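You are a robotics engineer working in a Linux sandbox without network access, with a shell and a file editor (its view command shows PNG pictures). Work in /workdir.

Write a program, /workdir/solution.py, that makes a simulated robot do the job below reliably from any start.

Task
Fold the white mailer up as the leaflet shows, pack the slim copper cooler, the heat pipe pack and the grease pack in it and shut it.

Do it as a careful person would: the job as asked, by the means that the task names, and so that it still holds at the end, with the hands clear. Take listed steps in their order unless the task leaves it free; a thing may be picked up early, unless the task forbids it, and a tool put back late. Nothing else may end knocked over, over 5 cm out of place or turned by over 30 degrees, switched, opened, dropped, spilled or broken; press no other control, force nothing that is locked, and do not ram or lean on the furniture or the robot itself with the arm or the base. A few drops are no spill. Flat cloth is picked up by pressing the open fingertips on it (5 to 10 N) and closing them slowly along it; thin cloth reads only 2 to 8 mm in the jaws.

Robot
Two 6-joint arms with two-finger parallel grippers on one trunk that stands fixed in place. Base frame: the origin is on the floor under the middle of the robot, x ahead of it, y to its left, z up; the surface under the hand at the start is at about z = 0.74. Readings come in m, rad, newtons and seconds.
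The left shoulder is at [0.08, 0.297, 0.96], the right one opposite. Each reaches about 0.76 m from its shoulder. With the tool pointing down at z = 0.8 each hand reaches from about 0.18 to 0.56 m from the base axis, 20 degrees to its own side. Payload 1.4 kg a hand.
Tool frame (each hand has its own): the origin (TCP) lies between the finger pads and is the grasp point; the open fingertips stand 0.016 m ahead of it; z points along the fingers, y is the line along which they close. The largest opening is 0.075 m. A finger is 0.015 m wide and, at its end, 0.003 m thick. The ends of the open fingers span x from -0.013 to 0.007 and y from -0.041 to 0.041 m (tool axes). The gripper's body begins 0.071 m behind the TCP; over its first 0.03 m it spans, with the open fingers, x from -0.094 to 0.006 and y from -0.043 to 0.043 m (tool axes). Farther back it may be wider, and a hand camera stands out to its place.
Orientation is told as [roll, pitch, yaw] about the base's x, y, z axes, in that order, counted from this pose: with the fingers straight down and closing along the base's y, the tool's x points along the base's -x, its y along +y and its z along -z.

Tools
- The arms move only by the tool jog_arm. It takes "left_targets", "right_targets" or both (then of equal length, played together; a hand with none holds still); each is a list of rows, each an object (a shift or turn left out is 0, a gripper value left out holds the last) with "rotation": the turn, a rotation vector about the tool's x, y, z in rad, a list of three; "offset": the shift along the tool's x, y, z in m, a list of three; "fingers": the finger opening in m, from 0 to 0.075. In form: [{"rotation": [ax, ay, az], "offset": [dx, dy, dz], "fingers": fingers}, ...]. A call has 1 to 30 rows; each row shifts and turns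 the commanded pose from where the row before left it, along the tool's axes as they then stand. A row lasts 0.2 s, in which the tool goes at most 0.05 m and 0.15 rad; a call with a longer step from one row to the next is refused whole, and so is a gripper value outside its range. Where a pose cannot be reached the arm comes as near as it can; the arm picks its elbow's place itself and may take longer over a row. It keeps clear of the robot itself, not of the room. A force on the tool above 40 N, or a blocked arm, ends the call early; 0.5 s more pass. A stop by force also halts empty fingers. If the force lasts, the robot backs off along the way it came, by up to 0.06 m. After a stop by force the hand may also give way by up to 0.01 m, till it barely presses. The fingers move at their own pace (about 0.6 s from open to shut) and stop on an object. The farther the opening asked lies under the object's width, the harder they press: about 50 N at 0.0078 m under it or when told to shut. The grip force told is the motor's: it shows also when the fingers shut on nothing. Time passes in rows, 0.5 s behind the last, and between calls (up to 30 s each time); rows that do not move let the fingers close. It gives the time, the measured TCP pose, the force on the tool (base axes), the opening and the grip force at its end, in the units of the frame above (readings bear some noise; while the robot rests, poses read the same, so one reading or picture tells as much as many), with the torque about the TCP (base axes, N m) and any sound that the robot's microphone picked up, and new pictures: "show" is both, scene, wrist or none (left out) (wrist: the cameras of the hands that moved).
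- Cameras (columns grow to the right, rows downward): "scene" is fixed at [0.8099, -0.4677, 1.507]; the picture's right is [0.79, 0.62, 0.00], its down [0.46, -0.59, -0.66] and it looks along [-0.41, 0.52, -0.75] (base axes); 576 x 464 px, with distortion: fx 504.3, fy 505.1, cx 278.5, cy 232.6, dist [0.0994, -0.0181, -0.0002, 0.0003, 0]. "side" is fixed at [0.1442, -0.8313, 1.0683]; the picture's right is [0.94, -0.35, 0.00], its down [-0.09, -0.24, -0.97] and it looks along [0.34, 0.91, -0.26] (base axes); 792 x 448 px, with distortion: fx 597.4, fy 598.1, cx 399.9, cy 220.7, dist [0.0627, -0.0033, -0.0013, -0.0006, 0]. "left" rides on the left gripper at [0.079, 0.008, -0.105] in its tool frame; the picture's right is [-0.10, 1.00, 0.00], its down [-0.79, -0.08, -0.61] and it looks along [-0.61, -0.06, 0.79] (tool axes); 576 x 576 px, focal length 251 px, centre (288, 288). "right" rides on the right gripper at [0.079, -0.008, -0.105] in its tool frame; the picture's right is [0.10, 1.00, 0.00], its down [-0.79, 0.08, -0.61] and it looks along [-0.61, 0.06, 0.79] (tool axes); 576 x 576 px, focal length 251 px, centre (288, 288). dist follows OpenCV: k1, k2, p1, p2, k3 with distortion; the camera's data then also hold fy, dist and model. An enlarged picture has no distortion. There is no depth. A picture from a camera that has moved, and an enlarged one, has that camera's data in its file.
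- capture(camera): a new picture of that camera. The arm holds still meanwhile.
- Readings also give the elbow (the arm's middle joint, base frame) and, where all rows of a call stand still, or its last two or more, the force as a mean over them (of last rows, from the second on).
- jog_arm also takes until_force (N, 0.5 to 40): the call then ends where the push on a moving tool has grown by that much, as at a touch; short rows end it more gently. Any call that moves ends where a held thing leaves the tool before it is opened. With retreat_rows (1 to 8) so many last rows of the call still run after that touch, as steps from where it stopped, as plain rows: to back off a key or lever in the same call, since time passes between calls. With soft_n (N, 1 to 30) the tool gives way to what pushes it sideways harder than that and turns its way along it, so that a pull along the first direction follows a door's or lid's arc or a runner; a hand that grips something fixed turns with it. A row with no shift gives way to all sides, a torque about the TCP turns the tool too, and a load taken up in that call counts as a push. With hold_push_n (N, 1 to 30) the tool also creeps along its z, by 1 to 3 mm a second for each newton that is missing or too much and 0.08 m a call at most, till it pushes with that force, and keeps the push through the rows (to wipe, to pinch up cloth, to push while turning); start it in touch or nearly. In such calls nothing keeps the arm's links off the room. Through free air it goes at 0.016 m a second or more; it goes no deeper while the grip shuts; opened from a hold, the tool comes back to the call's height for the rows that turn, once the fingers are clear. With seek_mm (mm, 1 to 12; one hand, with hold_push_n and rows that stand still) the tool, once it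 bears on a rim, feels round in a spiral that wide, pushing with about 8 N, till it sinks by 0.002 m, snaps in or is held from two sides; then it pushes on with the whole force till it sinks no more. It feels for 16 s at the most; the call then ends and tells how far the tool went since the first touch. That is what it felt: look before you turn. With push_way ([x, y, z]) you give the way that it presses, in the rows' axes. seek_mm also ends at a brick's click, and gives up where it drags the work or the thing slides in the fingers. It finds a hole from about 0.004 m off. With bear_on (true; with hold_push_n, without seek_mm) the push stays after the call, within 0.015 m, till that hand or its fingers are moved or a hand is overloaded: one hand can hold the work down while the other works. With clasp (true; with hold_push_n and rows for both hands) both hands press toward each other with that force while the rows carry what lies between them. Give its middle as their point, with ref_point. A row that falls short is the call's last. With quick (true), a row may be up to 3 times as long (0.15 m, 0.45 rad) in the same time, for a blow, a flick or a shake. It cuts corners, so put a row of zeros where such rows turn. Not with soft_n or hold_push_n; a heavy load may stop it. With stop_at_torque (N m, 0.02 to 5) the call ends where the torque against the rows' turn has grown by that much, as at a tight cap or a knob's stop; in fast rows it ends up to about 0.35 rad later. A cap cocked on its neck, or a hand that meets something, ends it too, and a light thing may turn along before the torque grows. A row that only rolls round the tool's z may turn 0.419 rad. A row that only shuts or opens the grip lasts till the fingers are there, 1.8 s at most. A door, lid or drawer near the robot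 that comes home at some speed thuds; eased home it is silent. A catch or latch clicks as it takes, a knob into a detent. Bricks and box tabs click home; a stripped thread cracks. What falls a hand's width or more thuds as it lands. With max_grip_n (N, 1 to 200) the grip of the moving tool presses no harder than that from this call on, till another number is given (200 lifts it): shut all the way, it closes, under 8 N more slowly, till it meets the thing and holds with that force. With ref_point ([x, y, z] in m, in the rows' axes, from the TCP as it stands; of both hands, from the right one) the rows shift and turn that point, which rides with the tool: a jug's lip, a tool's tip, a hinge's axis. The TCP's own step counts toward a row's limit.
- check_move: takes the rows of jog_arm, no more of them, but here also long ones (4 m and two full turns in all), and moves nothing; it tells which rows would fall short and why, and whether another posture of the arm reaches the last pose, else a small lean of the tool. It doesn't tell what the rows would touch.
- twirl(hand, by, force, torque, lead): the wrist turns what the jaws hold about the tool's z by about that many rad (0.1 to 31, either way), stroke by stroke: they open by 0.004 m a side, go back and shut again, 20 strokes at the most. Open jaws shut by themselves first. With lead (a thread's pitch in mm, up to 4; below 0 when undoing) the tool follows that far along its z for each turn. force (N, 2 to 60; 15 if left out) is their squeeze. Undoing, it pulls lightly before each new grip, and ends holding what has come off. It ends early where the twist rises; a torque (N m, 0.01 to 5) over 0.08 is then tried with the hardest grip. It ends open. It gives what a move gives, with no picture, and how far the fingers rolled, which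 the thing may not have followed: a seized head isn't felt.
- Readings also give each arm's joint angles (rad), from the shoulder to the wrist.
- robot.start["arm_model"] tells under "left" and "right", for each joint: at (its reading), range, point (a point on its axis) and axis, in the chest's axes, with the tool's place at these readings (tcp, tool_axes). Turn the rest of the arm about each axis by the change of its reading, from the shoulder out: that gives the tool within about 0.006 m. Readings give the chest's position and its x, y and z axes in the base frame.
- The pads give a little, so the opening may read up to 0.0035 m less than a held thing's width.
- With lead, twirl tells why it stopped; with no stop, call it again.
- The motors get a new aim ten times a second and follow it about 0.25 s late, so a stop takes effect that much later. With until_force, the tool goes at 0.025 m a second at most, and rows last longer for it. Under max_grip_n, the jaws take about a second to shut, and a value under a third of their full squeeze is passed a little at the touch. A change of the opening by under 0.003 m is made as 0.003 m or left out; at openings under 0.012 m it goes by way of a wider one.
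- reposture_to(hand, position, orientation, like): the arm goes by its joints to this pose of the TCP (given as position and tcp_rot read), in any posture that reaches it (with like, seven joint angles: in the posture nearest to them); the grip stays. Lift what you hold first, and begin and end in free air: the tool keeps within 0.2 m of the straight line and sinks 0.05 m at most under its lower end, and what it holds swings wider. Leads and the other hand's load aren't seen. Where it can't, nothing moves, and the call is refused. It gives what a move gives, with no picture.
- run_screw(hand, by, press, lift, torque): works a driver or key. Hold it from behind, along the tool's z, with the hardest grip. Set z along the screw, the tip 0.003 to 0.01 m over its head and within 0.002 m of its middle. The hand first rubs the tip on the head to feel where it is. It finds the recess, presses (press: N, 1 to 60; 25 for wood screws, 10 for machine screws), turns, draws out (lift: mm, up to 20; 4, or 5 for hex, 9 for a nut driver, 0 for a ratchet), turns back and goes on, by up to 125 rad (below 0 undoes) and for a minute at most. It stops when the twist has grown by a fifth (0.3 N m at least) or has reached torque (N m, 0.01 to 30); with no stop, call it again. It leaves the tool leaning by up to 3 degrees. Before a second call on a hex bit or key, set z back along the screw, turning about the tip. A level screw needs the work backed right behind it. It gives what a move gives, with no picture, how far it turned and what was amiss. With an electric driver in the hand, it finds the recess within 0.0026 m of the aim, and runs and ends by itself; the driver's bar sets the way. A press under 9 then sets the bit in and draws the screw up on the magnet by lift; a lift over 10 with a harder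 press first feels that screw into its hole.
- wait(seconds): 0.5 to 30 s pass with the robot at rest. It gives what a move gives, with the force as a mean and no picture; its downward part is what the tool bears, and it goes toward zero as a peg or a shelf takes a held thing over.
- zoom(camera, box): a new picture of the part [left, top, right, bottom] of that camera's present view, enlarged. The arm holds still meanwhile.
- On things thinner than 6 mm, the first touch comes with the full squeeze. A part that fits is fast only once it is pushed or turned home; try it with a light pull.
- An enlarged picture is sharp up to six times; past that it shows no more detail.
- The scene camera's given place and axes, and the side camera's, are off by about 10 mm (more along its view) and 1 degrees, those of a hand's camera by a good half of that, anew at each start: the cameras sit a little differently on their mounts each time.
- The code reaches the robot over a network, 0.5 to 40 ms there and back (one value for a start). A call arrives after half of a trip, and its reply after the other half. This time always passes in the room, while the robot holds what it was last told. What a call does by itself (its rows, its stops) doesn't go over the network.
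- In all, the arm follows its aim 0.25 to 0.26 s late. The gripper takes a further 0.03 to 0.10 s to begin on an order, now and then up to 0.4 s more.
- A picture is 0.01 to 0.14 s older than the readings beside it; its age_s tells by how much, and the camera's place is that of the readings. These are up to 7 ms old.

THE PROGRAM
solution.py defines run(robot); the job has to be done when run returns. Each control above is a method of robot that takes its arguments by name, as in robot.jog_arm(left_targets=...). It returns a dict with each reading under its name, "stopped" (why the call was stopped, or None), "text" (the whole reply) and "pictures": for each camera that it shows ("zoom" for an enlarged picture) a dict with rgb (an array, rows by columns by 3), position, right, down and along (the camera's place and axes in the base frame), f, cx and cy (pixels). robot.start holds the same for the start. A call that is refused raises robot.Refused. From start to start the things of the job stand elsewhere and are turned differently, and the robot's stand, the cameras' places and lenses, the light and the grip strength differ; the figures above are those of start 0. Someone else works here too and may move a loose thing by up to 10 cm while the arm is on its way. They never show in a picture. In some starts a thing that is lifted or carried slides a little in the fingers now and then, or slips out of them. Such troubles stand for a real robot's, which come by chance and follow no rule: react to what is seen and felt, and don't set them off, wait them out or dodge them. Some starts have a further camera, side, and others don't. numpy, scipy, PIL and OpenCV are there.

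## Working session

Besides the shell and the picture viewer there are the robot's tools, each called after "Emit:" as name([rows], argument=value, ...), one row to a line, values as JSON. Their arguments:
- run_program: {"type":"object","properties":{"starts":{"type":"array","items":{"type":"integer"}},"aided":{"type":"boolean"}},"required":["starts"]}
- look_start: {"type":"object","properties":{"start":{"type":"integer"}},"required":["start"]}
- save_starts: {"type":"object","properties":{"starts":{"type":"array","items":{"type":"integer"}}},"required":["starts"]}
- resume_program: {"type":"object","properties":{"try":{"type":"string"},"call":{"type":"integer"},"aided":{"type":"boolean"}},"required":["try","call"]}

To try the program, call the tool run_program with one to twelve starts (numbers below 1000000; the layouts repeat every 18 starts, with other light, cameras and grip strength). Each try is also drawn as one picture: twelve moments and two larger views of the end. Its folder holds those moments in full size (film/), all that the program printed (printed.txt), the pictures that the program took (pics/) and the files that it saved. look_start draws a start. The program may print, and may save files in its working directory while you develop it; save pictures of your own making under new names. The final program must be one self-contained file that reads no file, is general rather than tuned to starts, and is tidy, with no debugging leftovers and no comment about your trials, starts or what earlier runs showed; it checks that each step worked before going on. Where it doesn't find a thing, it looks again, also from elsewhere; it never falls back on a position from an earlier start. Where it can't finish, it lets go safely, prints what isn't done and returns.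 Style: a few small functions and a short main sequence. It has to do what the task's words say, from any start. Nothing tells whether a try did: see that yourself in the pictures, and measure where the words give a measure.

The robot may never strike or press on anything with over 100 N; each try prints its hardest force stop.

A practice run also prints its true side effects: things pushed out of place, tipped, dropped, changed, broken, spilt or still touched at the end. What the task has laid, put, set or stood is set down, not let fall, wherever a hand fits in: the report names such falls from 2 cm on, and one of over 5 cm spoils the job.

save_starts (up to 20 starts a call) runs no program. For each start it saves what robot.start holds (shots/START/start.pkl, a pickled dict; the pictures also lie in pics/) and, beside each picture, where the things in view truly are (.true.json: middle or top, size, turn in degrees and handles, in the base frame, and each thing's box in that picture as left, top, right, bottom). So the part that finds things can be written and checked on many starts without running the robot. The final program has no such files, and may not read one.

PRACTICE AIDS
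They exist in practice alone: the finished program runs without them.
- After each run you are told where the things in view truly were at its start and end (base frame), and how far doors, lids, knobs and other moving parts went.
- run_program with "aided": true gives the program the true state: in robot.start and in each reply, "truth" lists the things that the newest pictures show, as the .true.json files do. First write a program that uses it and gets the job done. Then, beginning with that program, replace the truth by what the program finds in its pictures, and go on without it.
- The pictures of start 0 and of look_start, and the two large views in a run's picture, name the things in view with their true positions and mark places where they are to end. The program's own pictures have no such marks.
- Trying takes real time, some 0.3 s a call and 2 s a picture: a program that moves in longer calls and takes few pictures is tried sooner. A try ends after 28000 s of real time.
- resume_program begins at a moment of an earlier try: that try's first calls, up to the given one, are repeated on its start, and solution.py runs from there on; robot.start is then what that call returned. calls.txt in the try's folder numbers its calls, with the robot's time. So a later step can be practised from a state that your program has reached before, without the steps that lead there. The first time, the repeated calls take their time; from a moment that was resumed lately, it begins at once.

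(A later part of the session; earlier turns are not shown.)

```bash
cd /workdir/dev; sed -n 1,560p final.py
```

```text
"""Folds the white mailer, packs the cooler, the heat pipe pack and the grease pack in it and shuts it.

Lengths are in mm, forces in N, folds and leans in degrees. The table frame has x to the robot's right, y ahead of it
and z above the table top. The mailer's frame lies under the middle of its base, with y toward the lid. A place is
(x, y, turn in rad). Hands, and the sides of the mailer, are numbered 1 (right) and -1 (left).
"""
from collections import namedtuple
from contextlib import suppress
from functools import partial
from itertools import pairwise, product

import cv2
import numpy as np
from scipy.spatial.transform import Rotation

X, Y, UP = np.eye(3)
HANDS = (1, -1)
FROM_BASE = np.array([-Y, X, UP])
TABLE_HEIGHT = 740


class Trouble(Exception):
    """A step did not work out."""


# ---------------------------------------------------------------------------------------------------------- geometry

def sin(degrees):
    return np.sin(np.radians(degrees))


def cos(degrees):
    return np.cos(np.radians(degrees))


def length(vectors):
    return np.linalg.norm(vectors, axis=-1)


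def unit(vector):
    return np.array(vector, float) / length(vector)


def wrapped(angle):
    return (angle + np.pi) % (2 * np.pi) - np.pi


def turn(vector):
    return cv2.Rodrigues(np.array(vector, float))[0]


def turn_of(matrix):
    return Rotation.from_matrix(matrix).as_rotvec()


def from_base(points):
    return np.array(points) @ FROM_BASE.T * 1e3 - TABLE_HEIGHT * UP


def posed(points, place):
    return points @ turn(place[2] * UP).T + [place[0], place[1], 0]


def gap(points, others):
    return length(points[:, None, :2] - others[:, :2]).min()


def legs(stops, stride):
    """For each leg from one stop to the next, evenly spaced values that end at that stop."""
    return [np.linspace(a, b, 2 + int(abs(np.subtract(b, a)).max() / stride))[1:] for a, b in pairwise(stops)]


def grid(centre, half, cell, z=0):
    spans = [middle + np.arange(-reach, reach + cell / 2, cell) for middle, reach in zip(centre, half)]
    return np.stack(np.meshgrid(*spans, [z], indexing='ij'), -1)[:, :, 0].astype(float)


# -------------------------------------------------------------------------------------------------------- the mailer

Panel = namedtuple('Panel', 'parent hinge out outline')


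def make_panels():
    """The panels of the flat blank, each with the panel it hangs on, a point of that crease and the way out of it."""
    def whole(half):
        return half + [(-x, y) for x, y in half[::-1] if x]

    front = [(90.5, -56.5), (90.5, -124), (10.5, -124), (9.1, -118.7), (5.3, -114.9), (0, -113.5)]
    flap = [(77.7, 234), (77.7, 274), (75, 284.5), (67.3, 292.3), (56.7, 295.3)]
    ear = [(90, 59.5), (139, 59.5), (142.7, 63), (142.7, 105.7), (117.5, 119.7), (90, 122)]
    inner = [(168.2, 53.5), (234.5, 50.5), (234.5, 40), (238, 38), (238, 21), (234.5, 19)]
    wing = [(82, 125.5), (91, 128), (101, 133), (111.5, 141), (124, 153), (141, 173), (141, 206.5), (82.7, 227)]
    panels = {'base': Panel(None, (0, 0), (0, 1), whole([(93.3, -56.5), (93.3, 56.5)])),
              'front': Panel('base', (0, -56.5), (0, -1), whole(front)),
              'back': Panel('base', (0, 56.5), (0, 1), whole([(90.5, 56.5), (90.5, 124.5)])),
              'lid': Panel('back', (0, 124.5), (0, 1), whole([(82.7, 124.5), (82.7, 234)])),
              'flap': Panel('lid', (0, 234), (0, 1), whole(flap))}
    for side in HANDS:
        for name, parent, outline in (
                ('front ear', 'front', [(x, -y) for x, y in ear]),
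                ('back ear', 'back', ear),
                ('outer', 'base', [(93.3, -57.8), (161.3, -57.8), (161.3, 57.8), (93.3, 57.8)]),
                ('top', ('outer', side), [(161.3, -53.7), (168.2, -53.5), (168.2, 53.5), (161.3, 53.7)]),
                ('inner', ('top', side), [(x, -y) for x, y in inner] + inner[::-1]),
                ('wing', 'lid', wing)):
            outline = [(side * x, y) for x, y in outline]
            panels[name, side] = Panel(parent, (outline[0][0], 0), (side, 0), outline)
    return panels


def make_panel_map():
    """The panel's number at each mm of the flat blank."""
    numbers = np.full((440, 490), -1, np.int32)
    for number, panel in enumerate(PANELS.values()):
        cv2.fillPoly(numbers, [np.round(panel.outline + MAP_ORIGIN).astype(np.int32)], number)
    return numbers


def make_edges():
    """Points along all edges of the flat blank: their panels, the points and the edges' directions."""
    rows = []
    for number, panel in enumerate(PANELS.values()):
        for a, b in zip(np.array(panel.outline), np.roll(panel.outline, -1, 0)):
            count = int(length(b - a) / 7)
            rows += [[number, *(a + (b - a) * (i + .5) / count), 0, *unit(b - a), 0] for i in range(count)]
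    rows = np.array(rows)
    return rows[:, 0].astype(int), rows[:, 1:4], rows[:, 4:]


CARD = 3
MAP_ORIGIN = np.array([245, 135])
PANELS = make_panels()
NAMES = list(PANELS)
PANEL_MAP = make_panel_map()
EDGE_PANEL, EDGE_POINT, EDGE_WAY = make_edges()


def panel_at(points):
    column, row = [np.clip(points[..., i] + MAP_ORIGIN[i] + .5, 0, PANEL_MAP.shape[1 - i] - 1) for i in (0, 1)]
    return PANEL_MAP[row.astype(int), column.astype(int)]


class Mailer:
    """Where the mailer is and how far each crease is folded; mailer[name] is a panel's fold."""

    def __init__(self):
        self.place = np.array([0, 400, 0.])
        self.folds = np.zeros(len(NAMES))
        self.doubts = np.array([.7 * (name != 'base') for name in NAMES])

    def __getitem__(self, name):
        return self.folds[NAMES.index(name)]

    def __setitem__(self, name, fold):
        self.folds[NAMES.index(name)], self.doubts[NAMES.index(name)] = fold, 6

    def lock(self, *names, fold=90):
        for name in names:
            self[name] = fold
            self.doubts[NAMES.index(name)] = .5

    def frames(self):
        """For each panel, the rotation and shift from the flat blank to the table frame."""
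        frames = {'base': (turn(self.place[2] * UP), np.r_[self.place[:2], 0])}
        for (name, panel), fold in list(zip(PANELS.items(), self.folds))[1:]:
            axes, origin = frames[panel.parent]
            hinge = np.r_[panel.hinge, CARD / 2]
            bend = turn(np.radians(fold) * np.array([panel.out[1], -panel.out[0], 0]))
            frames[name] = axes @ bend, origin + axes @ (hinge - bend @ hinge)
        return [np.array(part) for part in zip(*frames.values())]

    def folded(self, points, panels):
        axes, origins = self.frames()
        return np.einsum('nij,nj->ni', axes[panels], points) + origins[panels]

    def hit(self, eye, rays):
        """Which of the rays from the eye meet a panel."""
        met = np.zeros(rays.shape[:-1], bool)
        for number, (axes, origin) in enumerate(zip(*self.frames())):
            start, ways = (eye - origin) @ axes, rays @ axes
            reach = (CARD * (start[2] > CARD / 2) - start[2]) / (ways[..., 2:] + 1e-12)
            met |= (reach[..., 0] > 0) & (panel_at(start + reach * ways) == number)
        return met


# ---------------------------------------------------------------------------------------------------------- the arms

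JOINTS = [0, 1, 3, 4, 5, 6]
DEAD_BAND = np.radians([.35, 1.3, .9, 1.2, 1.1, 1.0])
STIFFNESS = np.array([80, 70, 70, 23, 16.5, 20]) * 1e3
LIMIT_MARGINS = np.radians([3, 3, 3, 7, 5, 4])[:, None] * [1, -1]
WRIST_SAG = 7.5e-5 * np.array([0, 0, 0, 1, 1, 0])
REACH_SLACK = 20
ASTRAY = np.radians(3.5)
GRIPPER_MIDDLE = np.array([-44, 0, -90])
# The errors of an arm: its joints' zeros, its base's shift and tilt, its camera's shift and turn.
ERROR_SPREAD = np.r_[np.radians([1, 1, 1, 4, 2, 2]), 15, 15, 15, .01, .01, 8, 8, 8, .02, .02, .02]

# A pose puts the fingertip that is `finger` off the tool's middle at the point, pushing there with the force.
Pose = namedtuple('Pose', 'point axes grip finger force', defaults=(0, 0, np.zeros(3)))
Waypoint = namedtuple('Waypoint', 'joints bend grip')


def tool_axes(wrist, camera):
    """The tool's axes with the wrist and the hand's camera toward these directions."""
    z = -unit(wrist)
    x = unit(camera - z * (z @ camera))
    return np.stack([x, np.cross(z, x), z], 1)


def astride(out, camera, lean, tilt=0):
    """Tool axes with the jaws along `out`, the wrist tilted to the camera's side and then leaning outward."""
    return turn(np.radians(lean) * np.cross(UP, out)) @ tool_axes(UP * cos(tilt) + camera * sin(tilt), camera)


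def fingertip(finger):
    return np.array([1, finger, 16.])


def outer_finger(axes, out, grip):
    return np.sign(axes[:, 1] @ out) * grip / 2


def raised(pose, z):
    return pose._replace(point=np.r_[pose.point[:2], z], force=np.zeros(3))


def shifted(pose, by):
    return pose._replace(point=pose.point + by, force=np.zeros(3))


def drawn_back(pose, by):
    return shifted(pose, -by * pose.axes[:, 2])


def gripping(pose, grip):
    return pose._replace(grip=grip)


def pushing(pose, force):
    return pose._replace(force=force)


class Arm:
    """One arm: its kinematics, its last readings, where it should be (goal) and what its motors are told (aim)."""

    def __init__(self, name, start):
        model, chest, picture = start['arm_model'][name], np.array(start['chest position']), start['pictures'][name]
        self.name = name
        self.home = np.array(model['at'])[JOINTS]
        self.limits = np.array(model['range'])[JOINTS] + LIMIT_MARGINS
        self.pivots = from_base(np.array(model['point'])[JOINTS] + chest)
        self.spindles = np.array([FROM_BASE @ unit(axis) for axis in np.array(model['axis'])[JOINTS]])
        self.tool = from_base(model['tcp'] + chest), FROM_BASE @ turn(turn_of(np.array(model['tool_axes']).T))
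        self.error, self.cast = np.zeros(len(ERROR_SPREAD)), 0
        self.read(start)
        self.relax()
        self.aim, self.grip = self.joints, self.width
        tcp, axes = self.chain(self.joints)[:2]
        camera = FROM_BASE @ np.stack([picture['right'], picture['down'], picture['along']], 1)
        self.mount = axes.T @ (from_base(picture['position']) - tcp), turn(turn_of(axes.T @ camera))

    def read(self, reply):
        self.joints = np.array(reply[f'{self.name}_joint angles'])[JOINTS]
        self.width = reply[f'{self.name}_grip_width'] * 1e3
        self.moment = FROM_BASE @ reply[f'{self.name}_moment'] * 1e3
        self.stand = {'position': reply[f'{self.name}_position'], 'orientation': reply[f'{self.name}_tcp_rot'],
                      'like': reply[f'{self.name}_joint angles']}

    def relax(self):
        self.goal, self.bend, self.lead, self.push = self.joints, np.zeros(6), np.zeros(6), np.zeros(3)

    def camera(self):
        return self.mount[0] + self.error[11:14], self.mount[1] @ turn(self.error[14:])

    def chain(self, joints):
        """The TCP, the tool's axes, and the joints' pivots and spindles, as the robot itself reckons them."""
        axes, origin, pivots, spindles = np.eye(3), np.zeros(3), [], []
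        for pivot, spindle, angle in zip(self.pivots, self.spindles, joints - self.home):
            pivots.append(axes @ pivot + origin)
            spindles.append(axes @ spindle)
            bend = turn(spindle * angle)
            axes, origin = axes @ bend, origin + axes @ (pivot - bend @ pivot)
        return axes @ self.tool[0] + origin, axes @ self.tool[1], np.array(pivots), np.array(spindles)

    def levers(self, joints, point):
        """How a point of the tool moves with each joint."""
        tcp, axes, pivots, spindles = self.chain(joints)
        return np.cross(spindles, tcp + axes @ point - pivots)

    def true(self, joints):
        """The TCP and the tool's axes as they truly stand at these joint readings."""
        sag = WRIST_SAG * (self.levers(joints, GRIPPER_MIDDLE) @ -UP)
        tcp, axes = self.chain(joints + self.error[:6] + sag)[:2]
        tilt = turn([*self.error[9:11], 0])
        return tilt @ (tcp - self.pivots[0]) + self.pivots[0] + self.error[6:9], tilt @ axes

    def solve(self, tcp, axes, joints):
        """The joints, near these, that bring the tool to the pose, and by how much they miss it."""
        for _ in range(40):
            at, facing = self.true(joints)
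            miss = np.r_[tcp - at, 150 * turn_of(axes @ facing.T)]
            if miss @ miss < .002:
                break
            slopes = np.vstack([self.levers(joints, np.zeros(3)).T, 150 * self.chain(joints)[3].T])
            slopes[:, joints == np.where(miss @ slopes > 0, self.limits[:, 1], self.limits[:, 0])] = 0
            step = slopes.T @ np.linalg.solve(slopes @ slopes.T + (20 + miss @ miss / 2) * np.eye(6), miss)
            joints = np.clip(joints + step * min(1, .4 / abs(step).max()), *self.limits.T)
        return joints, length(miss)

    def posture(self, tcp, axes):
        """As solve, for the elbow-up posture."""
        way, found = tcp - 200 * axes[:, 2] - self.pivots[0], []
        for roll in (0, 1.5, -1.5):
            found.append(self.solve(tcp, axes, np.array([np.arctan2(-way[0], way[1]), .24, 1.4, 1, 1.57, roll])))
            if found[-1][1] < .5:
                break
        return min(found, key=lambda result: result[1])

    def aims_for(self, path):
        """Aims and grips that lead the joints along the path, ahead by their dead band and their bend under load."""
        aims = []
        for joints, bend, grip in path:
            self.lead = np.clip(self.lead + (joints + bend - self.goal - self.bend) / .003, -1, 1)
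            self.goal, self.bend = joints, bend
            aims.append((joints + bend + DEAD_BAND * self.lead, grip))
        return aims

    def correction(self):
        """An aim that takes the joints, stuck by friction, the rest of the way to their goal."""
        error, ahead = self.goal - self.joints, self.aim - self.joints
        onward = np.where(error * ahead > 0, self.aim + error, self.goal + .85 * DEAD_BAND * np.sign(error))
        return [(np.where(abs(error) < .0015, self.joints + .7 * ahead, onward), self.grip)]

    def stride(self, start, end):
        """The shift and the turn, in the tool's axes, from one aim to another."""
        (tcp, axes), (to, facing) = self.chain(start)[:2], self.chain(end)[:2]
        return axes.T @ (to - tcp), turn_of(axes.T @ facing)

    def row_counts(self, aims):
        strides = [self.stride(start, end) for (start, _), (end, _) in zip([(self.aim, 0)] + aims, aims)]
        return [1 + int(max(length(shift) / 47, length(spin) / .142)) for shift, spin in strides]

    def divided(self, aims, counts):
        return [(start + (end - start) * (i + 1) / count, grip)
                for (start, _), (end, grip), count in zip([(self.aim, 0)] + aims, aims, counts) for i in range(count)]

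    def rows(self, aims):
        rows = []
        for (start, before), (end, grip) in zip([(self.aim, self.grip)] + aims, aims):
            shift, spin = self.stride(start, end)
            rows.append({'offset': (shift / 1e3).tolist(), 'rotation': spin.tolist()})
            if grip != before:
                rows[-1]['fingers'] = float(np.clip(grip, 0, 75)) / 1e3
        return rows


def reached(joints, miss):
    if miss > REACH_SLACK:
        raise Trouble('a pose is out of reach')
    return joints


class Hands:
    """Moves the two arms through poses. Poses are given in the frame at self.frame, and by hand: {hand: [poses]}."""

    def __init__(self, robot):
        self.robot = robot
        self.arms = {1: Arm('right', robot.start), -1: Arm('left', robot.start)}
        self.frame = np.zeros(3)
        self.clicks = 0

    def take(self, reply):
        for arm in self.arms.values():
            arm.read(reply)
        self.clicks += str(reply.get('heard')).count('click')

    def wait(self, seconds):
        self.take(self.robot.wait(seconds=seconds))

    def heading(self):
        return turn(self.frame[2] * UP)

    def here(self, hand, finger=0):
        arm = self.arms[hand]
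        tcp, axes = arm.true(arm.joints)
        point = (tcp + axes @ fingertip(finger) - [*self.frame[:2], 0]) @ self.heading()
        return Pose(point, self.heading().T @ axes, arm.grip, finger)

    def target(self, pose):
        axes = self.heading() @ pose.axes
        return posed(pose.point, self.frame) - axes @ fingertip(pose.finger), axes

    def send(self, aims, **options):
        """Plays lists of aims of equal length; tells whether they ran to their end."""
        counts = np.max([self.arms[hand].row_counts(steps) for hand, steps in aims.items()], 0)
        aims = {self.arms[hand]: self.arms[hand].divided(steps, counts) for hand, steps in aims.items()}
        for first in range(0, counts.sum(), 30):
            batch = {arm: steps[first:first + 30] for arm, steps in aims.items()}
            rows = {f'{arm.name}_targets': arm.rows(steps) for arm, steps in batch.items()}
            verdict = self.robot.check_move(**rows)['text']
            if 'every row' not in verdict:
                for arm in aims:
                    arm.relax()
                raise Trouble(verdict)
            reply = self.robot.jog_arm(**rows, **options)
            self.take(reply)
            for arm, steps in batch.items():
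                arm.aim, arm.grip = steps[-1]
            if reply['stopped']:
                self.after_stop(reply['stopped'], aims)
                return False
            if 'out of reach' in reply['text']:
                for arm in aims:
                    self.aim_anew(arm)
                    arm.grip = -1
                return False
        return True

    def aim_anew(self, arm):
        """Aims the arm where it stands, for when its motors' aim is no longer known."""
        with suppress(self.robot.Refused):
            self.robot.reposture_to(hand=arm.name, **arm.stand)
        arm.aim = arm.joints
        arm.relax()

    def after_stop(self, stop, moving):
        """A stop leaves both arms aimed where they stand, so the resting one has to take up its push again."""
        resting = {hand: [(arm.aim, arm.grip)] for hand, arm in self.arms.items() if arm not in moving}
        for arm in self.arms.values():
            arm.aim = arm.joints
        for arm in moving:
            arm.relax()
            arm.grip = -1
        if resting:
            self.send(resting)
        if 'left the tool' not in stop:
            raise Trouble(stop)

    def play(self, paths, settle, **options):
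        count = max(map(len, paths.values())) + 1
        paths = {hand: path + path[-1:] * (count - len(path)) for hand, path in paths.items()}
        arms = {hand: self.arms[hand] for hand in paths}
        for _ in range(count):
            if self.send({hand: arms[hand].aims_for(path) for hand, path in paths.items()}, **options):
                break
            off = sum(length([step.joints - arms[hand].joints for step in path]) for hand, path in paths.items())
            paths = {hand: path[min(off.argmin() + 1, len(path) - 1):] for hand, path in paths.items()}
        for _ in range(settle):
            if any(length(arm.true(arm.joints)[0] - arm.true(arm.goal)[0]) > .8 for arm in arms.values()):
                self.send({hand: arm.correction() for hand, arm in arms.items()})

    def line(self, arm, poses, step):
        joints, (tcp, axes), path = arm.goal, arm.true(arm.goal), []
        for pose in poses:
            (to, facing), tip = self.target(pose), fingertip(pose.finger)
            start, end, spin = tcp + axes @ tip, to + facing @ tip, turn_of(axes.T @ facing)
            push, arm.push = arm.push, self.heading() @ pose.force
            rows = max(1, length(end - start) / step, length(spin) / min(.12, step / 150),
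                       length(arm.push - push) / min(6, step / 2.5))
            for share in np.linspace(0, 1, 1 + int(np.ceil(rows)))[1:]:
                now = axes @ turn(spin * share)
                joints = reached(*arm.solve(start + (end - start) * share - now @ tip, now, joints))
                bend = arm.levers(joints, tip) @ (push + (arm.push - push) * share) / STIFFNESS
                path.append(Waypoint(joints, bend, pose.grip))
            tcp, axes = to, facing
        return path

    def move(self, poses, step=20, settle=0, **options):
        """Takes the fingertips along straight lines, by so many mm a row."""
        self.play({hand: self.line(self.arms[hand], stops, step) for hand, stops in poses.items()}, settle, **options)

    def arc(self, arm, poses):
        start, path, arm.push = arm.goal, [], np.zeros(3)
        for pose in poses:
            end = reached(*arm.posture(*self.target(pose)))
            shift, spin = arm.stride(start, end)
            rows = 1 + int(max(length(shift) / 38, length(spin) / .125, abs(end - start).max() / .13))
            path += [Waypoint(joints, np.zeros(6), pose.grip) for joints in np.linspace(start, end, rows + 1)[1:]]
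            start = end
        return path

    def swing(self, poses, settle=0):
        """Takes the hands through free air by their joints."""
        self.play({hand: self.arc(self.arms[hand], stops) for hand, stops in poses.items()}, settle)

    def lacking(self, hand, pose, loose):
        """The further force that would bring the fingertip to its point, leaving out the loose direction."""
        arm, keep = self.arms[hand], np.eye(3) - np.outer(loose, loose)
        levers = arm.levers(arm.joints, fingertip(pose.finger)) @ self.heading() @ keep
        give = levers.T @ (levers / STIFFNESS[:, None]) + 1.5 * np.eye(3)
        return np.linalg.solve(give, keep @ (pose.point - self.here(hand, pose.finger).point))

    def track(self, stages, step=10, gain=.9, loose=np.zeros(3), most_lag=np.inf):
        """Moves through stages of poses under load, making up for what the joints give; returns the added forces."""
        extra = {hand: np.zeros(3) for hand in HANDS}
        for stage in stages:
            self.move({hand: [pose._replace(force=pose.force + extra[hand]) for pose in poses]
                       for hand, poses in stage.items()}, step)
            for hand, poses in stage.items():
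                if length(self.here(hand, poses[-1].finger).point - poses[-1].point) > most_lag:
                    raise Trouble('the hand is held up')
                lack = self.lacking(hand, poses[-1], UP if poses[-1].force[2] <= -8 else loose)
                extra[hand] = np.clip(extra[hand] + gain * lack, -8, 8)
        return extra


# ------------------------------------------------------------------------------------------------------------ seeing

CELL = 4
GRID = grid((0, 448), (660, 448), CELL)
SLIP_SPREAD = np.r_[[.7] * 3, [.003] * 3]
OPEN_TIPS = np.array([[5.5, -39, 15.5], [5.5, 39, 15.5]])


def sample(image, pixels):
    values = cv2.remap(image, pixels.astype('f4').reshape(len(pixels), -1, 2), None, cv2.INTER_LINEAR)
    return values.reshape(pixels.shape[:-1] + image.shape[2:])


def cells(points):
    index = np.round((points[..., :2] - GRID[0, 0, :2]) / CELL).astype(int)
    return np.clip(index, 0, np.array(GRID.shape[:2]) - 1)


def hue_of(rgb):
    """Red and blue, each as the logarithm of its ratio to green."""
    return np.log((rgb[..., [0, 2]] + 4) / (rgb[..., 1:2] + 4))


def cast_of(views):
    """A camera's tint against green, as the palest things that are not burnt out show it."""
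    rgb = np.vstack([view.rgb[view.rgb.max(2) < 250] for view in views])
    return np.median(hue_of(rgb[rgb.min(1) >= np.percentile(rgb.min(1), 95)]).mean(1))


class View:
    """A picture of a hand's camera. `card` runs from -1 on the green mat to 1 on card; `clear` is 0 on the gripper."""

    def __init__(self, arm, picture):
        self.arm, self.joints, self.slip = arm, arm.joints, np.zeros(6)
        self.focal, self.centre = picture['f'], np.array([picture['cx'], picture['cy']]) - .5
        self.rgb = cv2.GaussianBlur(picture['rgb'].astype('f4'), (0, 0), .6)
        self.pale, bright = self.rgb.min(2), self.rgb.max(2)
        hue = hue_of(cv2.GaussianBlur(self.rgb, (0, 0), .8)) - arm.cast
        green, lit = -hue.mean(2), bright > 55
        on_mat = lit & (green > .05)
        mat = np.median(hue[on_mat], 0) if on_mat.mean() > .02 else np.array([-.23, -.08])
        self.hue = (hue - mat).astype('f4')
        self.card = (np.clip(1.9 + 4.5 * green / mat.mean(), -1, 1) * lit).astype('f4')
        self.clear = cv2.erode((cv2.blur(bright, (5, 5)) > 75).astype('f4'), np.ones((5, 5)))
        left, right = self.pixels(OPEN_TIPS * [1, arm.width / 75, 1], arm.camera())[:, 0].astype(int)
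        self.clear[:235], self.clear[:370, left + 12:right - 12], self.clear[400:] = 1, 1, 0

    def pose(self):
        (tcp, axes), (eye, facing) = self.arm.true(self.joints), self.arm.camera()
        return tcp + axes @ eye + self.slip[:3], axes @ facing @ turn(self.slip[3:])

    def pixels(self, points, pose=None):
        eye, facing = pose or self.pose()
```

```bash
cd /workdir/dev; sed -n 560,1130p final.py
```

```text
        eye, facing = pose or self.pose()
        ways = (points - eye) @ facing
        return self.centre + self.focal * ways[..., :2] / np.maximum(ways[..., 2:], 1e-3)

    def rays(self, pixels):
        eye, facing = self.pose()
        return eye, np.concatenate([(pixels - self.centre) / self.focal, np.ones_like(pixels[..., :1])], -1) @ facing.T

    def silhouette(self, mailer, reach):
        """The model's edge points that lie against the background: points, panels, pixels and outward normals."""
        axes, origins = mailer.frames()
        faces_up = np.einsum('ni,ni->n', self.pose()[0] - origins, axes[:, :, 2]) > CARD / 2
        points = EDGE_POINT + CARD * UP * faces_up[EDGE_PANEL, None]
        pixels = self.pixels(mailer.folded(points, EDGE_PANEL))
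        normals = (self.pixels(mailer.folded(points + EDGE_WAY, EDGE_PANEL)) - pixels)[:, ::-1] * [1, -1]
        normals /= length(normals)[:, None] + 1e-9
        probes = np.array([-reach / 2 - 5, -3, 3, reach / 2 + 5])
        well_behind, behind, ahead, well_ahead = mailer.hit(
            *self.rays(pixels[:, None] + probes[:, None] * normals[:, None])).T
        normals[ahead] *= -1
        free = (behind & ~ahead & ~well_ahead) | (ahead & ~behind & ~well_behind)
        free &= (abs(pixels - self.centre) < self.centre - 5).all(1)
        return points[free], EDGE_PANEL[free], pixels[free], normals[free]

    def outline(self, mailer, reach):
        """Pairs the silhouette with card-to-mat edges within reach; gives the function for their misses in pixels."""
        points, panels, pixels, normals = self.silhouette(mailer, reach)
        if not len(points):
            return lambda: np.zeros(0)
        steps, each = np.arange(-reach - 3, reach + 3.1, .5), np.arange(len(points))
        lines = pixels[:, None] + steps[:, None] * normals[:, None]
        pale, card = sample(self.pale, lines), sample(self.card, lines)
        drop = pale[:, 4:-8] - pale[:, 8:-4]
        score = drop * (card[:, :-12] > 0) * (card[:, 12:] < 0)
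        best = np.clip(score.argmax(1), 1, drop.shape[1] - 2)
        before, peak, after = [drop[each, best + i] for i in (-1, 0, 1)]
        fine = np.clip(.5 * (before - after) / np.minimum(before - 2 * peak + after, -1e-6), -1, 1)
        seen = pixels + (steps[best + 6] + fine / 2)[:, None] * normals
        points, panels, seen, normals = [part[score[each, best] > 12] for part in (points, panels, seen, normals)]
        return lambda: ((self.pixels(mailer.folded(points, panels)) - seen) * normals).sum(1)


def fingertip_misses(views):
    """Finds the open fingertips, which stay put from picture to picture; gives the function for their misses."""
    view, found = views[0], []
    still = np.percentile([each.rgb.max(2) for each in views], 90, axis=0).astype('f4')
    for left, top in view.pixels(OPEN_TIPS, view.arm.mount).astype(int) - 40:
        patch = cv2.resize(still[top:top + 90, left:left + 80], None, fx=8, fy=8, interpolation=cv2.INTER_CUBIC)
        background = cv2.morphologyEx(patch, cv2.MORPH_CLOSE, np.ones((1, 329)))
        dark = patch < (background + np.percentile(patch, 2)) / 2
        _, blobs, stats, _ = cv2.connectedComponentsWithStats(dark.astype('u1'))
        rows, columns = np.nonzero(blobs == 1 + stats[1:, cv2.CC_STAT_AREA].argmax())
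        found.append([left - .5 + (columns[rows < rows.min() + 12].mean() + .5) / 8, top - .5 + rows.min() / 8])
    return lambda: (view.pixels(OPEN_TIPS, view.arm.camera()) - found).ravel()


def descend(terms, unknowns):
    """One robust Gauss-Newton step, changing the unknown arrays in place.

    terms: (function for the misses, their scale, their outlier limit, arrays they depend on);
    unknowns: (array, its expected values, their spread).
    """
    knobs = [(array, i, mean[i], spread[i]) for array, mean, spread in unknowns for i in np.flatnonzero(spread)]
    curvature = np.eye(len(knobs))
    gradient = np.array([(array[i] - mean) / spread for array, i, mean, spread in knobs])
    for misses, scale, limit, arrays in terms:
        now = misses()
        slopes = np.zeros((len(now), len(knobs)))
        for column, (array, i, _, spread) in enumerate(knobs):
            if any(array is other for other in arrays):
                array[i] += spread * 1e-4
                slopes[:, column] = (misses() - now) * 1e4
                array[i] -= spread * 1e-4
        weighted = slopes.T / (scale * (1 + (now / limit) ** 2)) ** 2
        curvature += weighted @ slopes
        gradient += weighted @ now
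    for (array, i, _, spread), step in zip(knobs, np.linalg.solve(curvature, gradient)):
        array[i] -= step * spread


def fit(mailer, views, reaches, folds=False, tips=()):
    """Fits the mailer's place to the views, if asked its folds too, and the errors of the arms in (arm, tip misses).

    Gives, for each view, the number of outline points that were found right where the model has them.
    """
    unknowns = [(mailer.place, mailer.place.copy(), [30, 30, .2]),
                (mailer.folds, mailer.folds.copy(), mailer.doubts * folds)]
    unknowns += [(arm.error, 0 * ERROR_SPREAD, ERROR_SPREAD) for arm, _ in tips]
    unknowns += [(view.slip, 0 * SLIP_SPREAD, SLIP_SPREAD) for view in views]
    for reach in reaches:
        terms = [(view.outline(mailer, reach), max(1, reach / 3), max(1.5, reach / 2),
                  [mailer.place, mailer.folds, view.arm.error, view.slip]) for view in views]
        for _ in range(2):
            descend(terms + [(misses, .2, 30, [arm.error]) for arm, misses in tips], unknowns)
    return np.array([(abs(term[0]()) < 1.5).sum() for term in terms])


def evidence(view, table, pixels, floor):
    """How card-like the pixels are; off the bare mat, where other pale things stand, only green counts."""
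    card = sample(view.card * view.clear, pixels)
    return np.where(table.is_bare(floor), card, np.minimum(card, 0)) if table else card


def search(mailer, views, table, turns):
    """The place on the whole table where the mailer's present shape, turned by one of the angles, fits best."""
    around, pairs, results = grid(mailer.place[:2], (312, 312), CELL), [], []
    for view in views:
        eye = view.pose()[0]
        inside = mailer.hit(eye, around - eye).astype('f4')
        ring = cv2.dilate(inside, np.ones((15, 15))) - inside
        pairs.append((evidence(view, table, view.pixels(GRID), GRID), inside / inside.sum() - ring / ring.sum()))
    for angle in turns:
        spin = cv2.getRotationMatrix2D((len(around) // 2,) * 2, angle, 1)
        score = sum(cv2.filter2D(seen, -1, cv2.warpAffine(shape, spin, shape.shape), borderType=cv2.BORDER_CONSTANT)
                    for seen, shape in pairs)
        x, y, _ = GRID[np.unravel_index(score.argmax(), score.shape)]
        results.append((score.max(), x, y, wrapped(mailer.place[2] + np.radians(angle))))
    return max(results)[1:]


def locate(mailer, views, table, turns):
    """Fits the mailer's place from several guesses and keeps the one that the views bear out best."""
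    guesses = [mailer.place + [x, y, 0] for x, y in ((0, 0), (0, -14), (0, 14))]
    results = []
    for guess in guesses + [search(mailer, views, table, turns)]:
        mailer.place[:] = guess
        results.append((fit(mailer, views, (20, 10, 5)).sum(), *mailer.place))
    mailer.place[:] = max(results)[1:]


def scan(mailer, views, table, ranges):
    """Changes the named folds to those in their ranges whose silhouette fits clearly better; tells whether it did."""
    pixels, rays = grid((287, 200), (285, 198), 5)[..., :2], []
    for view in views:
        eye, ways = view.rays(pixels)
        floor = eye + ways * eye[2] / np.maximum(-ways[..., 2:], 1e-3)
        rays.append((eye, ways, evidence(view, table, pixels, floor)))

    def score(folds):
        for name, fold in zip(ranges, folds):
            mailer[name] = fold
        return sum(card[mailer.hit(eye, ways)].sum() for eye, ways, card in rays)

    expected = tuple(mailer[name] for name in ranges)
    best = max([expected, *product(*ranges.values())], key=lambda folds: score(folds) + 25 * (folds is expected))
    score(best)
    return best is not expected


def from_above(views, feature, points, depth=0):
    """A feature of the pictures, laid on level points and averaged over the views; near and steep ones count most."""
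    total = weights = 0
    for view in views:
        image, pixels, way = feature(view), view.pixels(points), view.pose()[0] - points
        weight = sample(view.clear, pixels) * (300 * way[..., 2] / length(way) ** 2) ** 3
        total += weight * np.minimum(sample(image, pixels), sample(image, view.pixels(points - depth * UP)))
        weights += weight
    return (total / (weights + 1e-7)).astype('f4')


# An item's tint rises from 0 to 1 with its red and blue, as reckoned against those of the mat.
Item = namedtuple('Item', 'name size label tint')
ITEMS = [Item('slim copper cooler', (80, 50), None, lambda red, blue: (red - blue - .35) / .35),
         Item('heat pipe pack', (120, 36), (96, 29), lambda red, blue: (blue - .22) / .2),
         Item('grease pack', (100, 28), (76, 22), lambda red, blue: (-red - blue - .15) / .2)]
ITEM_HEIGHT = 16


def oblong(size, angle, cell):
    points = abs(grid((0, 0), (70, 70), cell) @ turn(np.radians(angle) * UP))[..., :2]
    return np.clip((np.divide(size, 2) - points) / cell + .5, 0, 1).prod(2).astype('f4')


def tinted(item, view):
    return np.clip(item.tint(view.hue[..., 0], view.hue[..., 1]), 0, 1)


def item_maps(item, views, points):
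    """How much each point looks like the item's inside and like its border, and the sizes that these two end at."""
    tint = partial(tinted, item)
    if item.label:
        label = from_above(views, lambda view: np.maximum(view.card, 0) * (1 - tint(view)), points)
        return label, .7 * from_above(views, tint, points) + .3 * (1 - label), (item.label, item.size)
    fins = from_above(views, lambda view: np.maximum(tint(view), view.card / 2), points - 2 * UP, ITEM_HEIGHT - 3)
    return fins, 1 - fins, (item.size, np.add(item.size, 16))


def find_item(item, views, centre=(0, 470), half=(600, 250), top=ITEM_HEIGHT):
    """The score and the place of the oblong whose inside and border best have the item's colours."""
    angles = np.arange(0, 180, 10)
    for cell in (3.5, 1):
        points, results = grid(centre, np.add(half, 70), cell, top), []
        inside, border, sizes = item_maps(item, views, points)
        for angle in angles:
            core, whole = [oblong(size, angle, cell) for size in sizes]
            score = (cv2.matchTemplate(inside, core / core.sum(), cv2.TM_CCORR)
                     * cv2.matchTemplate(border, (whole - core) / (whole - core).sum(), cv2.TM_CCORR))
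            row, column = np.add(np.unravel_index(score.argmax(), score.shape), len(core) // 2)
            results.append((score.max(), angle, *points[row, column, :2]))
        score, angle, *centre = max(results)
        half, angles = (7, 7), angle + np.arange(-9, 10, 1.5)
    return score, np.array([*centre, np.radians(angle)])


def item_outline(item, place):
    return posed(np.array(list(product(np.linspace(-.5, .5, 13), (-.5, 0, .5), [0]))) * [*item.size, 0], place)


class Table:
    """The table's near edge, and the room between its other edges and the things that stand on it."""

    def __init__(self, views, mailer, items):
        card, eye = from_above(views, lambda view: view.card, GRID), 1e5 * UP
        loose = cv2.dilate(mailer.hit(eye, GRID - eye).astype('u1'), np.ones((5, 5)))
        for item, place in items.items():
            cv2.polylines(loose, [cells(item_outline(item, place))[:, ::-1].astype(np.int32)], True, 1, 16)
        strip = (loose == 0) & (abs(GRID[..., 0]) < 330)
        self.edge = GRID[0, np.argmax(((card < -.6) & strip).sum(0) > .65 * strip.sum(0)), 1] - CELL
        blocked = ((card > 0) & (loose == 0) & (GRID[..., 1] > self.edge + 70)).astype('u1')
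        blocked = cv2.morphologyEx(blocked, cv2.MORPH_OPEN, np.ones((9, 9)))
        self.free = cv2.distanceTransform(1 - blocked, cv2.DIST_L2, 5) * CELL

    def room(self, points):
        return self.free[tuple(np.moveaxis(cells(points), -1, 0))]

    def is_bare(self, points):
        near = (abs(points[..., :2] - [0, 400]) < [520, 400]).all(-1)
        return near & (self.room(points) > 8) & (points[..., 1] > self.edge + 8)

    def working_place(self):
        """A place within easy reach: the base on the table, the flap off the leaflet, no edge on the table's edge."""
        def cost(y):
            room = self.room(EDGE_POINT + y * Y).min()
            return abs(y - 364) + 9 * np.maximum([self.edge + 76 - y, 8 - room, 14 - abs(y - 126 - self.edge)], 0).sum()

        return np.array([0., min(range(342, 402, 2), key=cost), 0])


# ----------------------------------------------------------------------------------------------------- looking about

# Looks of the right hand, mirrored for the left: the fingertip's x, y and z, then lean, tilt and roll.
WIDE_LOOKS = [(130, 290, 240, 0, 2, 0), (150, 400, 245, 0, 25, 0), (380, 420, 230, 10, 25, 0),
              (380, 290, 240, 10, 5, 0)]
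NEAR_LOOKS = [(240, 350, 100, 0, 0, 0), (220, 400, 130, -15, 15, 0), (100, 450, 110, 5, 40, 0),
              (150, 400, 90, 40, 10, 0), (120, 300, 100, 50, -10, 0), (150, 290, 110, 15, 12, 80),
              (130, 390, 150, 25, 25, 90), (120, 400, 180, 25, 10, -40)]
BLANK_LOOKS = [(125, 320, 200, 0, 5, 0), (200, 350, 150, 25, 10, 85)]
BOX_LOOKS = [(110, 420, 275, 18, 15, 85), (230, 350, 170, 30, 10, 85), (135, 320, 230, 0, 15, 0)]
ALL_ROUND = range(0, 360, 6)
# Balls that enclose the gripper and its camera (tool axes), and the near top corner of the robot's cross beam (y, z).
HULL = np.array([[85, 0, -108], [-75, 35, -80], [-75, -35, -80], [-44, 0, -150], [-44, 0, -220], [-15, 30, -30],
                 [-15, -30, -30]])
HULL_RADII = np.array([30, 25, 25, 35, 45, 22, 22])
BEAM = np.array([172, 110])


def look_pose(hand, x, y, z, lean, tilt, roll):
    return Pose(np.array([hand * x, y, z]), astride(hand * X, -Y, lean, tilt) @ turn(-hand * np.radians(roll) * UP), 75)


class Job(Hands):
    """The hands, with what is known of the table, the mailer and the items."""

    def __init__(self, robot):
        super().__init__(robot)
        self.mailer, self.items = Mailer(), {}
        self.table = self.work_place = self.load = None

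    def in_table_frame(self):
        self.frame = np.zeros(3)

    def in_mailer_frame(self):
        self.frame = self.mailer.place

    def look(self, hands):
        self.wait(.5)
        arms = [self.arms[hand] for hand in hands]
        for arm in arms:
            if abs(arm.aim - arm.joints).max() > ASTRAY:
                self.aim_anew(arm)
        return [View(arm, self.robot.capture(camera=arm.name)['pictures'][arm.name]) for arm in arms]

    def rise(self, hands=HANDS):
        low = {hand: [raised(self.here(hand), 105)] for hand in hands if self.here(hand).point[2] < 90}
        if low:
            self.move(low, 30)

    def tour(self, looks, hands=HANDS):
        frame, views = self.frame, []
        self.in_table_frame()
        self.rise(hands)
        for look in looks:
            self.swing({hand: [look_pose(hand, *look)] for hand in hands})
            views += self.look(hands)
        self.frame = frame
        return views

    def withdraw(self):
        """Lets go of the mailer and takes both hands out of it, up and to the sides."""
        self.in_table_frame()
        poses = {hand: gripping(self.here(hand), min(75, arm.width + 20) * (arm.width > 1))
                 for hand, arm in self.arms.items()}
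        self.move({hand: [pose] * 3 for hand, pose in poses.items()}, max_grip_n=200)
        for hand, pose in poses.items():
            if pose.point[2] < 200:
                back = drawn_back(shifted(pose, 8 * UP), 70)
                way = [hand * 300, 330, 190] - back.point
                self.move({hand: [back, shifted(back, way * min(1, 140 / length(way)))]}, 15)
            self.swing({hand: [look_pose(hand, *WIDE_LOOKS[3])]})

    def can_take(self, hand, *poses):
        """Whether the arm reaches the poses, clear of the beam, the mailer and what else stands on the table."""
        card = self.mailer.folded(EDGE_POINT, EDGE_PANEL)
        for tcp, axes in map(self.target, poses):
            hull = HULL @ axes.T + tcp
            room = np.min([length(np.maximum(hull[:, 1:] - BEAM, 0)), self.table.room(hull) + hull[:, 2] / 3,
                           length(hull[:, None] - card).min(1)], 0)
            if (room <= HULL_RADII).any() or self.arms[hand].posture(tcp, axes)[1] >= .5:
                return False
        return True


def survey(job):
    """Finds the flat blank, the items and the table, and from the blank's outline how the arms truly stand."""
    for enough in (70, 65, 58, 50):
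        views = job.tour(WIDE_LOOKS + NEAR_LOOKS)
        wide = views[:2 * len(WIDE_LOOKS)]
        tips = [(arm, fingertip_misses([view for view in views if view.arm is arm])) for arm in job.arms.values()]
        job.mailer.place[:] = search(job.mailer, wide, None, ALL_ROUND)
        fit(job.mailer, wide, (40, 30, 20, 10), tips=tips)
        if np.median(fit(job.mailer, views, (30, 20, 12, 7, 4, 3), tips=tips)) > enough:
            job.items = {item: find_item(item, wide)[1] for item in ITEMS}
            job.table = Table(wide, job.mailer, job.items)
            return
    raise Trouble('the mailer was not found')


def inspect(job, *doubtful, hands=HANDS):
    """Looks where the mailer is and how it is folded; folds that may be far from the expected come with a range."""
    mailer = job.mailer
    for looks in (BOX_LOOKS if mailer['outer', -1] > 60 else BLANK_LOOKS, WIDE_LOOKS):
        views = job.tour(looks, hands)
        turns = range(-48, 49, 6) if mailer['back'] > 30 else ALL_ROUND
        locate(mailer, views, job.table, turns)
        if sum(scan(mailer, views, job.table, ranges) for ranges in doubtful):
            locate(mailer, views, job.table, turns)
        found = fit(mailer, views, (14, 9, 6, 4, 3), folds=True).mean()
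        if found > (50 if hands == HANDS else 35) and job.table.is_bare(mailer.place):
            return views
    raise Trouble('the mailer was lost from sight')


# ------------------------------------------------------------------------------------------------- sliding the blank

BLANK_MIDDLE = 45 * Y
PRESS_POINTS = np.array([[side * x, y, 2.] for side in HANDS for x, y in (
    (205, 0), (130, 0), (115, -88), (115, 88), (50, -92), (50, 0), (55, 130), (105, 182), (50, 200), (35, 265))])


def about(middle, angle):
    """The blank's place when its middle is at this point."""
    return np.r_[(middle - posed(BLANK_MIDDLE, [0, 0, angle]))[:2], angle]


def between(start, end, share):
    middle = posed(BLANK_MIDDLE, start) * (1 - share) + posed(BLANK_MIDDLE, end) * share
    return about(middle, start[2] + share * wrapped(end[2] - start[2]))


def travel(start, end):
    return length(posed(EDGE_POINT, start) - posed(EDGE_POINT, end)).max()


def sweep(places):
    return np.vstack([posed(EDGE_POINT, between(start, end, share)) for start, end in pairwise(places)
                      for share in np.linspace(0, 1, 2 + int(travel(start, end) / 12))[1:]])


def route(table, start, goal):
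    """The places that the blank passes: it is turned at a spot where that keeps it off the leaflet."""
    if abs(wrapped(start[2])) < .15:
        return [start, goal]
    for back in range(0, 70, 5):
        spot = posed(BLANK_MIDDLE, goal) - back * Y
        turning = [about(spot, start[2]), about(spot, 0)]
        if table.room(sweep(turning)).min() > 30 or spot[1] < table.edge + 90:
            break
    direct = [start, turning[1]]
    return (direct if table.room(sweep(direct)).min() > 30 else [start] + turning) + [goal]


def pressing(job, hand, point):
    """Shut fingertips on the point, leaning the more the farther it is from the shoulder."""
    inward = (job.arms[hand].pivots[0] - point) * [1, 1, 0]
    lean, inward = np.interp(length(inward), [380, 580], [5, 38]), unit(inward)
    return Pose(point, tool_axes(UP * cos(lean) + inward * sin(lean), turn(hand * 1.05 * UP) @ inward))


def stroke(job, tracks, press):
    """Presses each hand on the first point of its track and draws what lies under it along the track."""
    paths = {hand: [pressing(job, hand, point) for point in track] for hand, track in tracks.items()}
    job.swing({hand: [raised(path[0], 70)] for hand, path in paths.items()})
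    job.move({hand: [shifted(path[0], 7 * UP)] for hand, path in paths.items()}, settle=1)
    with suppress(Trouble):
        job.move({hand: [path[0], pushing(path[0], -press * UP)] for hand, path in paths.items()}, 8)
        job.move({hand: [pushing(b, press * (unit(b.point - a.point + 1e-6) / 2 - UP)) for a, b in pairwise(path)]
                  for hand, path in paths.items()}, 8)
    ends = {hand: raised(job.here(hand), path[-1].point[2]) for hand, path in paths.items()}
    job.move({hand: [pushing(end, -press * UP), end, raised(end, 60)] for hand, end in ends.items()}, 15)


def press_tracks(job, places):
    """The tracks of the widest pair of flat points on the blank that the hands can follow through these places."""
    def suits(hand, track):
        points = track[0], track[-1], track[0] + 70 * UP, track[-1] + 60 * UP
        return (track[:, 1].min() > max(job.table.edge + 20, 250) and (hand * track[:, 0]).min() > -70
                and job.can_take(hand, *[pressing(job, hand, point) for point in points]))

    def merit(pair):
        return length(pair[0][0] - pair[1][0]) - .3 * sum(abs(track[:, 1].mean() - 380) for track in pair)

    flat = PRESS_POINTS[job.mailer.folded(PRESS_POINTS, panel_at(PRESS_POINTS))[:, 2] < 6]
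    tracks = np.stack([posed(flat, place) for place in places], 1)
    pairs = [(right, left) for right, left in product(*[[t for t in tracks if suits(hand, t)] for hand in HANDS])
             if (right - left)[:, 0].min() > 120 and length(right[0] - left[0]) > 225]
    return dict(zip(HANDS, max(pairs, key=merit))) if pairs else None


def stroke_toward(job, aim, lost):
    """Draws the blank toward the aim, allowing for so much lost motion; returns the motion that was lost this time."""
    start = job.mailer.place.copy()
    for reach in (150, 90, 50):
        share = min(reach, travel(start, aim) + lost) / travel(start, aim)
        tracks = press_tracks(job, [between(start, aim, part) for part in np.linspace(0, share, 6)])
        if tracks:
            stroke(job, tracks, 8)
            job.mailer.place[:] = between(start, aim, min(share, 1))
            locate(job.mailer, job.tour(WIDE_LOOKS[:1]), job.table, ALL_ROUND)
            return np.clip(share * travel(start, aim) - travel(start, job.mailer.place), 3, 18)
    raise Trouble('the mailer is out of reach')


def is_in_place(job, slack):
    off = job.mailer.place - job.work_place
    return (abs(np.r_[off[:2], np.degrees(wrapped(off[2]))]) < slack).all()


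def slide_into_place(job):
    """Slides the blank, stroke by stroke, to the working place."""
    job.in_table_frame()
    slack, lost = np.array([12, 4, 2.]), 6
    for _ in range(24):
        if is_in_place(job, slack):
            return
        slack += np.array([2, 1, .5]) * (travel(job.mailer.place, job.work_place) < 25)
        clear_way(job)
        *by_way_of, goal = route(job.table, job.mailer.place, job.work_place)[1:]
        aim = next((place for place in by_way_of if travel(job.mailer.place, place) > 25), goal)
        lost = stroke_toward(job, aim, lost)
    raise Trouble('the mailer would not slide into place')


def arrange(job):
    views = job.tour(WIDE_LOOKS[:2])
    for arm in job.arms.values():
        arm.cast = cast_of([view for view in views if view.arm is arm])
    for _ in range(3):
        survey(job)
        job.work_place = job.table.working_place()
        if attempt(job, slide_into_place, job):
            survey(job)
            job.in_mailer_frame()
            return
    raise Trouble('the mailer could not be slid within reach')


# --------------------------------------------------------------------------------------------------------- the items

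def holding(place, lean, grip=0, floor=0):
    """The jaws across an item that lies at the place, with the wrist leaning along it."""
    way = turn(place[2] * UP) @ X
    return Pose(np.r_[place[:2], floor + 3 + lean / 12], tool_axes(UP * cos(lean) + way * sin(lean), way), grip)


def resting(hand):
    return Pose(np.array([hand * 270, 340, 150.]), astride(hand * X, -Y, 10))


def holds(job, hand, item):
    return abs(job.arms[hand].width - item.size[1] + 1) < 4


def seek(job, item):
    job.items[item] = find_item(item, job.tour(WIDE_LOOKS))[1]


def choose_grasp(job, item):
    """The hand, its lean and its pose for taking the item, if there are any."""
    place = job.items[item]
    for lean, hand, flip in product((20, 12, 27), sorted(HANDS, key=lambda hand: -hand * place[0]), (0, np.pi)):
        pose = holding(place + flip * UP, lean, min(75, item.size[1] + 24))
        if hand * place[0] > -60 and job.can_take(hand, pose, shifted(pose, 8 * Y), raised(pose, 110)):
            return hand, lean, pose


def draw_nearer(job, item):
    """Slides an item that no hand can take toward a spot where one can. Pressed behind its middle, it doesn't tip."""
    top = np.r_[job.items[item][:2], ITEM_HEIGHT - 1]
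    hand = 1 if top[0] > 0 else -1
    way = np.array([hand * 340, 430, top[2]]) - top
    job.swing({-hand: [resting(-hand)]})
    stroke(job, {hand: [top + unit(way) * (min(100, length(way)) * share - 17) for share in (0, .1, .5, 1)]}, 5)


def lies_still(job, hand, item, pose):
    """Brings the hand right over the item and tells whether that is still there."""
    expected, at = job.items[item], job.here(hand).point
    if length((at - pose.point)[:2]) > 25 or at[2] > 60:
        job.rise()
        job.swing({hand: [raised(pose, 110)], -hand: [resting(-hand)]})
    job.move({hand: [raised(pose, 30)]}, settle=1)
    score, job.items[item] = find_item(item, job.look([hand]), expected[:2], (110, 110))
    if score < .25:
        seek(job, item)
    along, across, twist = (job.items[item] - expected) @ turn(expected[2] * UP)
    return score >= .25 and abs(along) < 15 and abs(across) < 5 and abs(wrapped(2 * twist)) < .2


def lift(job, hand, item, pose):
    """Grips the item and lifts it; tells whether it came along."""
    pose = pose._replace(point=np.r_[job.items[item][:2], pose.point[2]])
    job.move({hand: [pose]}, 7, settle=1)
    job.move({hand: [gripping(pose, 0)] * 6}, max_grip_n=12)
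    if holds(job, hand, item):
        job.move({hand: [gripping(raised(pose, 80), 0)]})
    if holds(job, hand, item):
        return True
    job.move({hand: [gripping(job.here(hand), 75)] * 3 + [gripping(raised(pose, 80), 75)]}, max_grip_n=200)
    seek(job, item)
    return False


def pick(job, item):
    """Takes the item up from the table; gives the hand and its lean."""
    job.in_table_frame()
    for _ in range(10):
        grasp = choose_grasp(job, item)
        if not grasp:
            draw_nearer(job, item)
            seek(job, item)
            continue
        hand, lean, pose = grasp
        if lies_still(job, hand, item, pose) and lift(job, hand, item, pose):
            job.load = hand, item, gripping(pose, 0)
            return hand, lean
    raise Trouble(f'the {item.name} could not be picked up')


def set_down(job, hand, item, pose, height):
    """Lowers the item from the height onto the pose and lets go; tells whether it was still held."""
    job.track([{hand: [raised(pose, z)]} for z in (height - 10, pose.point[2] + 30, pose.point[2] + 17)], 12)
    held, job.load = holds(job, hand, item), None
    if held:
        with suppress(Trouble):
            job.move({hand: [shifted(pose, -4 * UP)]}, 4)
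    free = gripping(raised(pose, job.here(hand).point[2] + 2), item.size[1] + 10)
    job.move({hand: [free] * 3 * held + [raised(free, height)]}, 25, max_grip_n=200)
    return held


def break_off(job):
```

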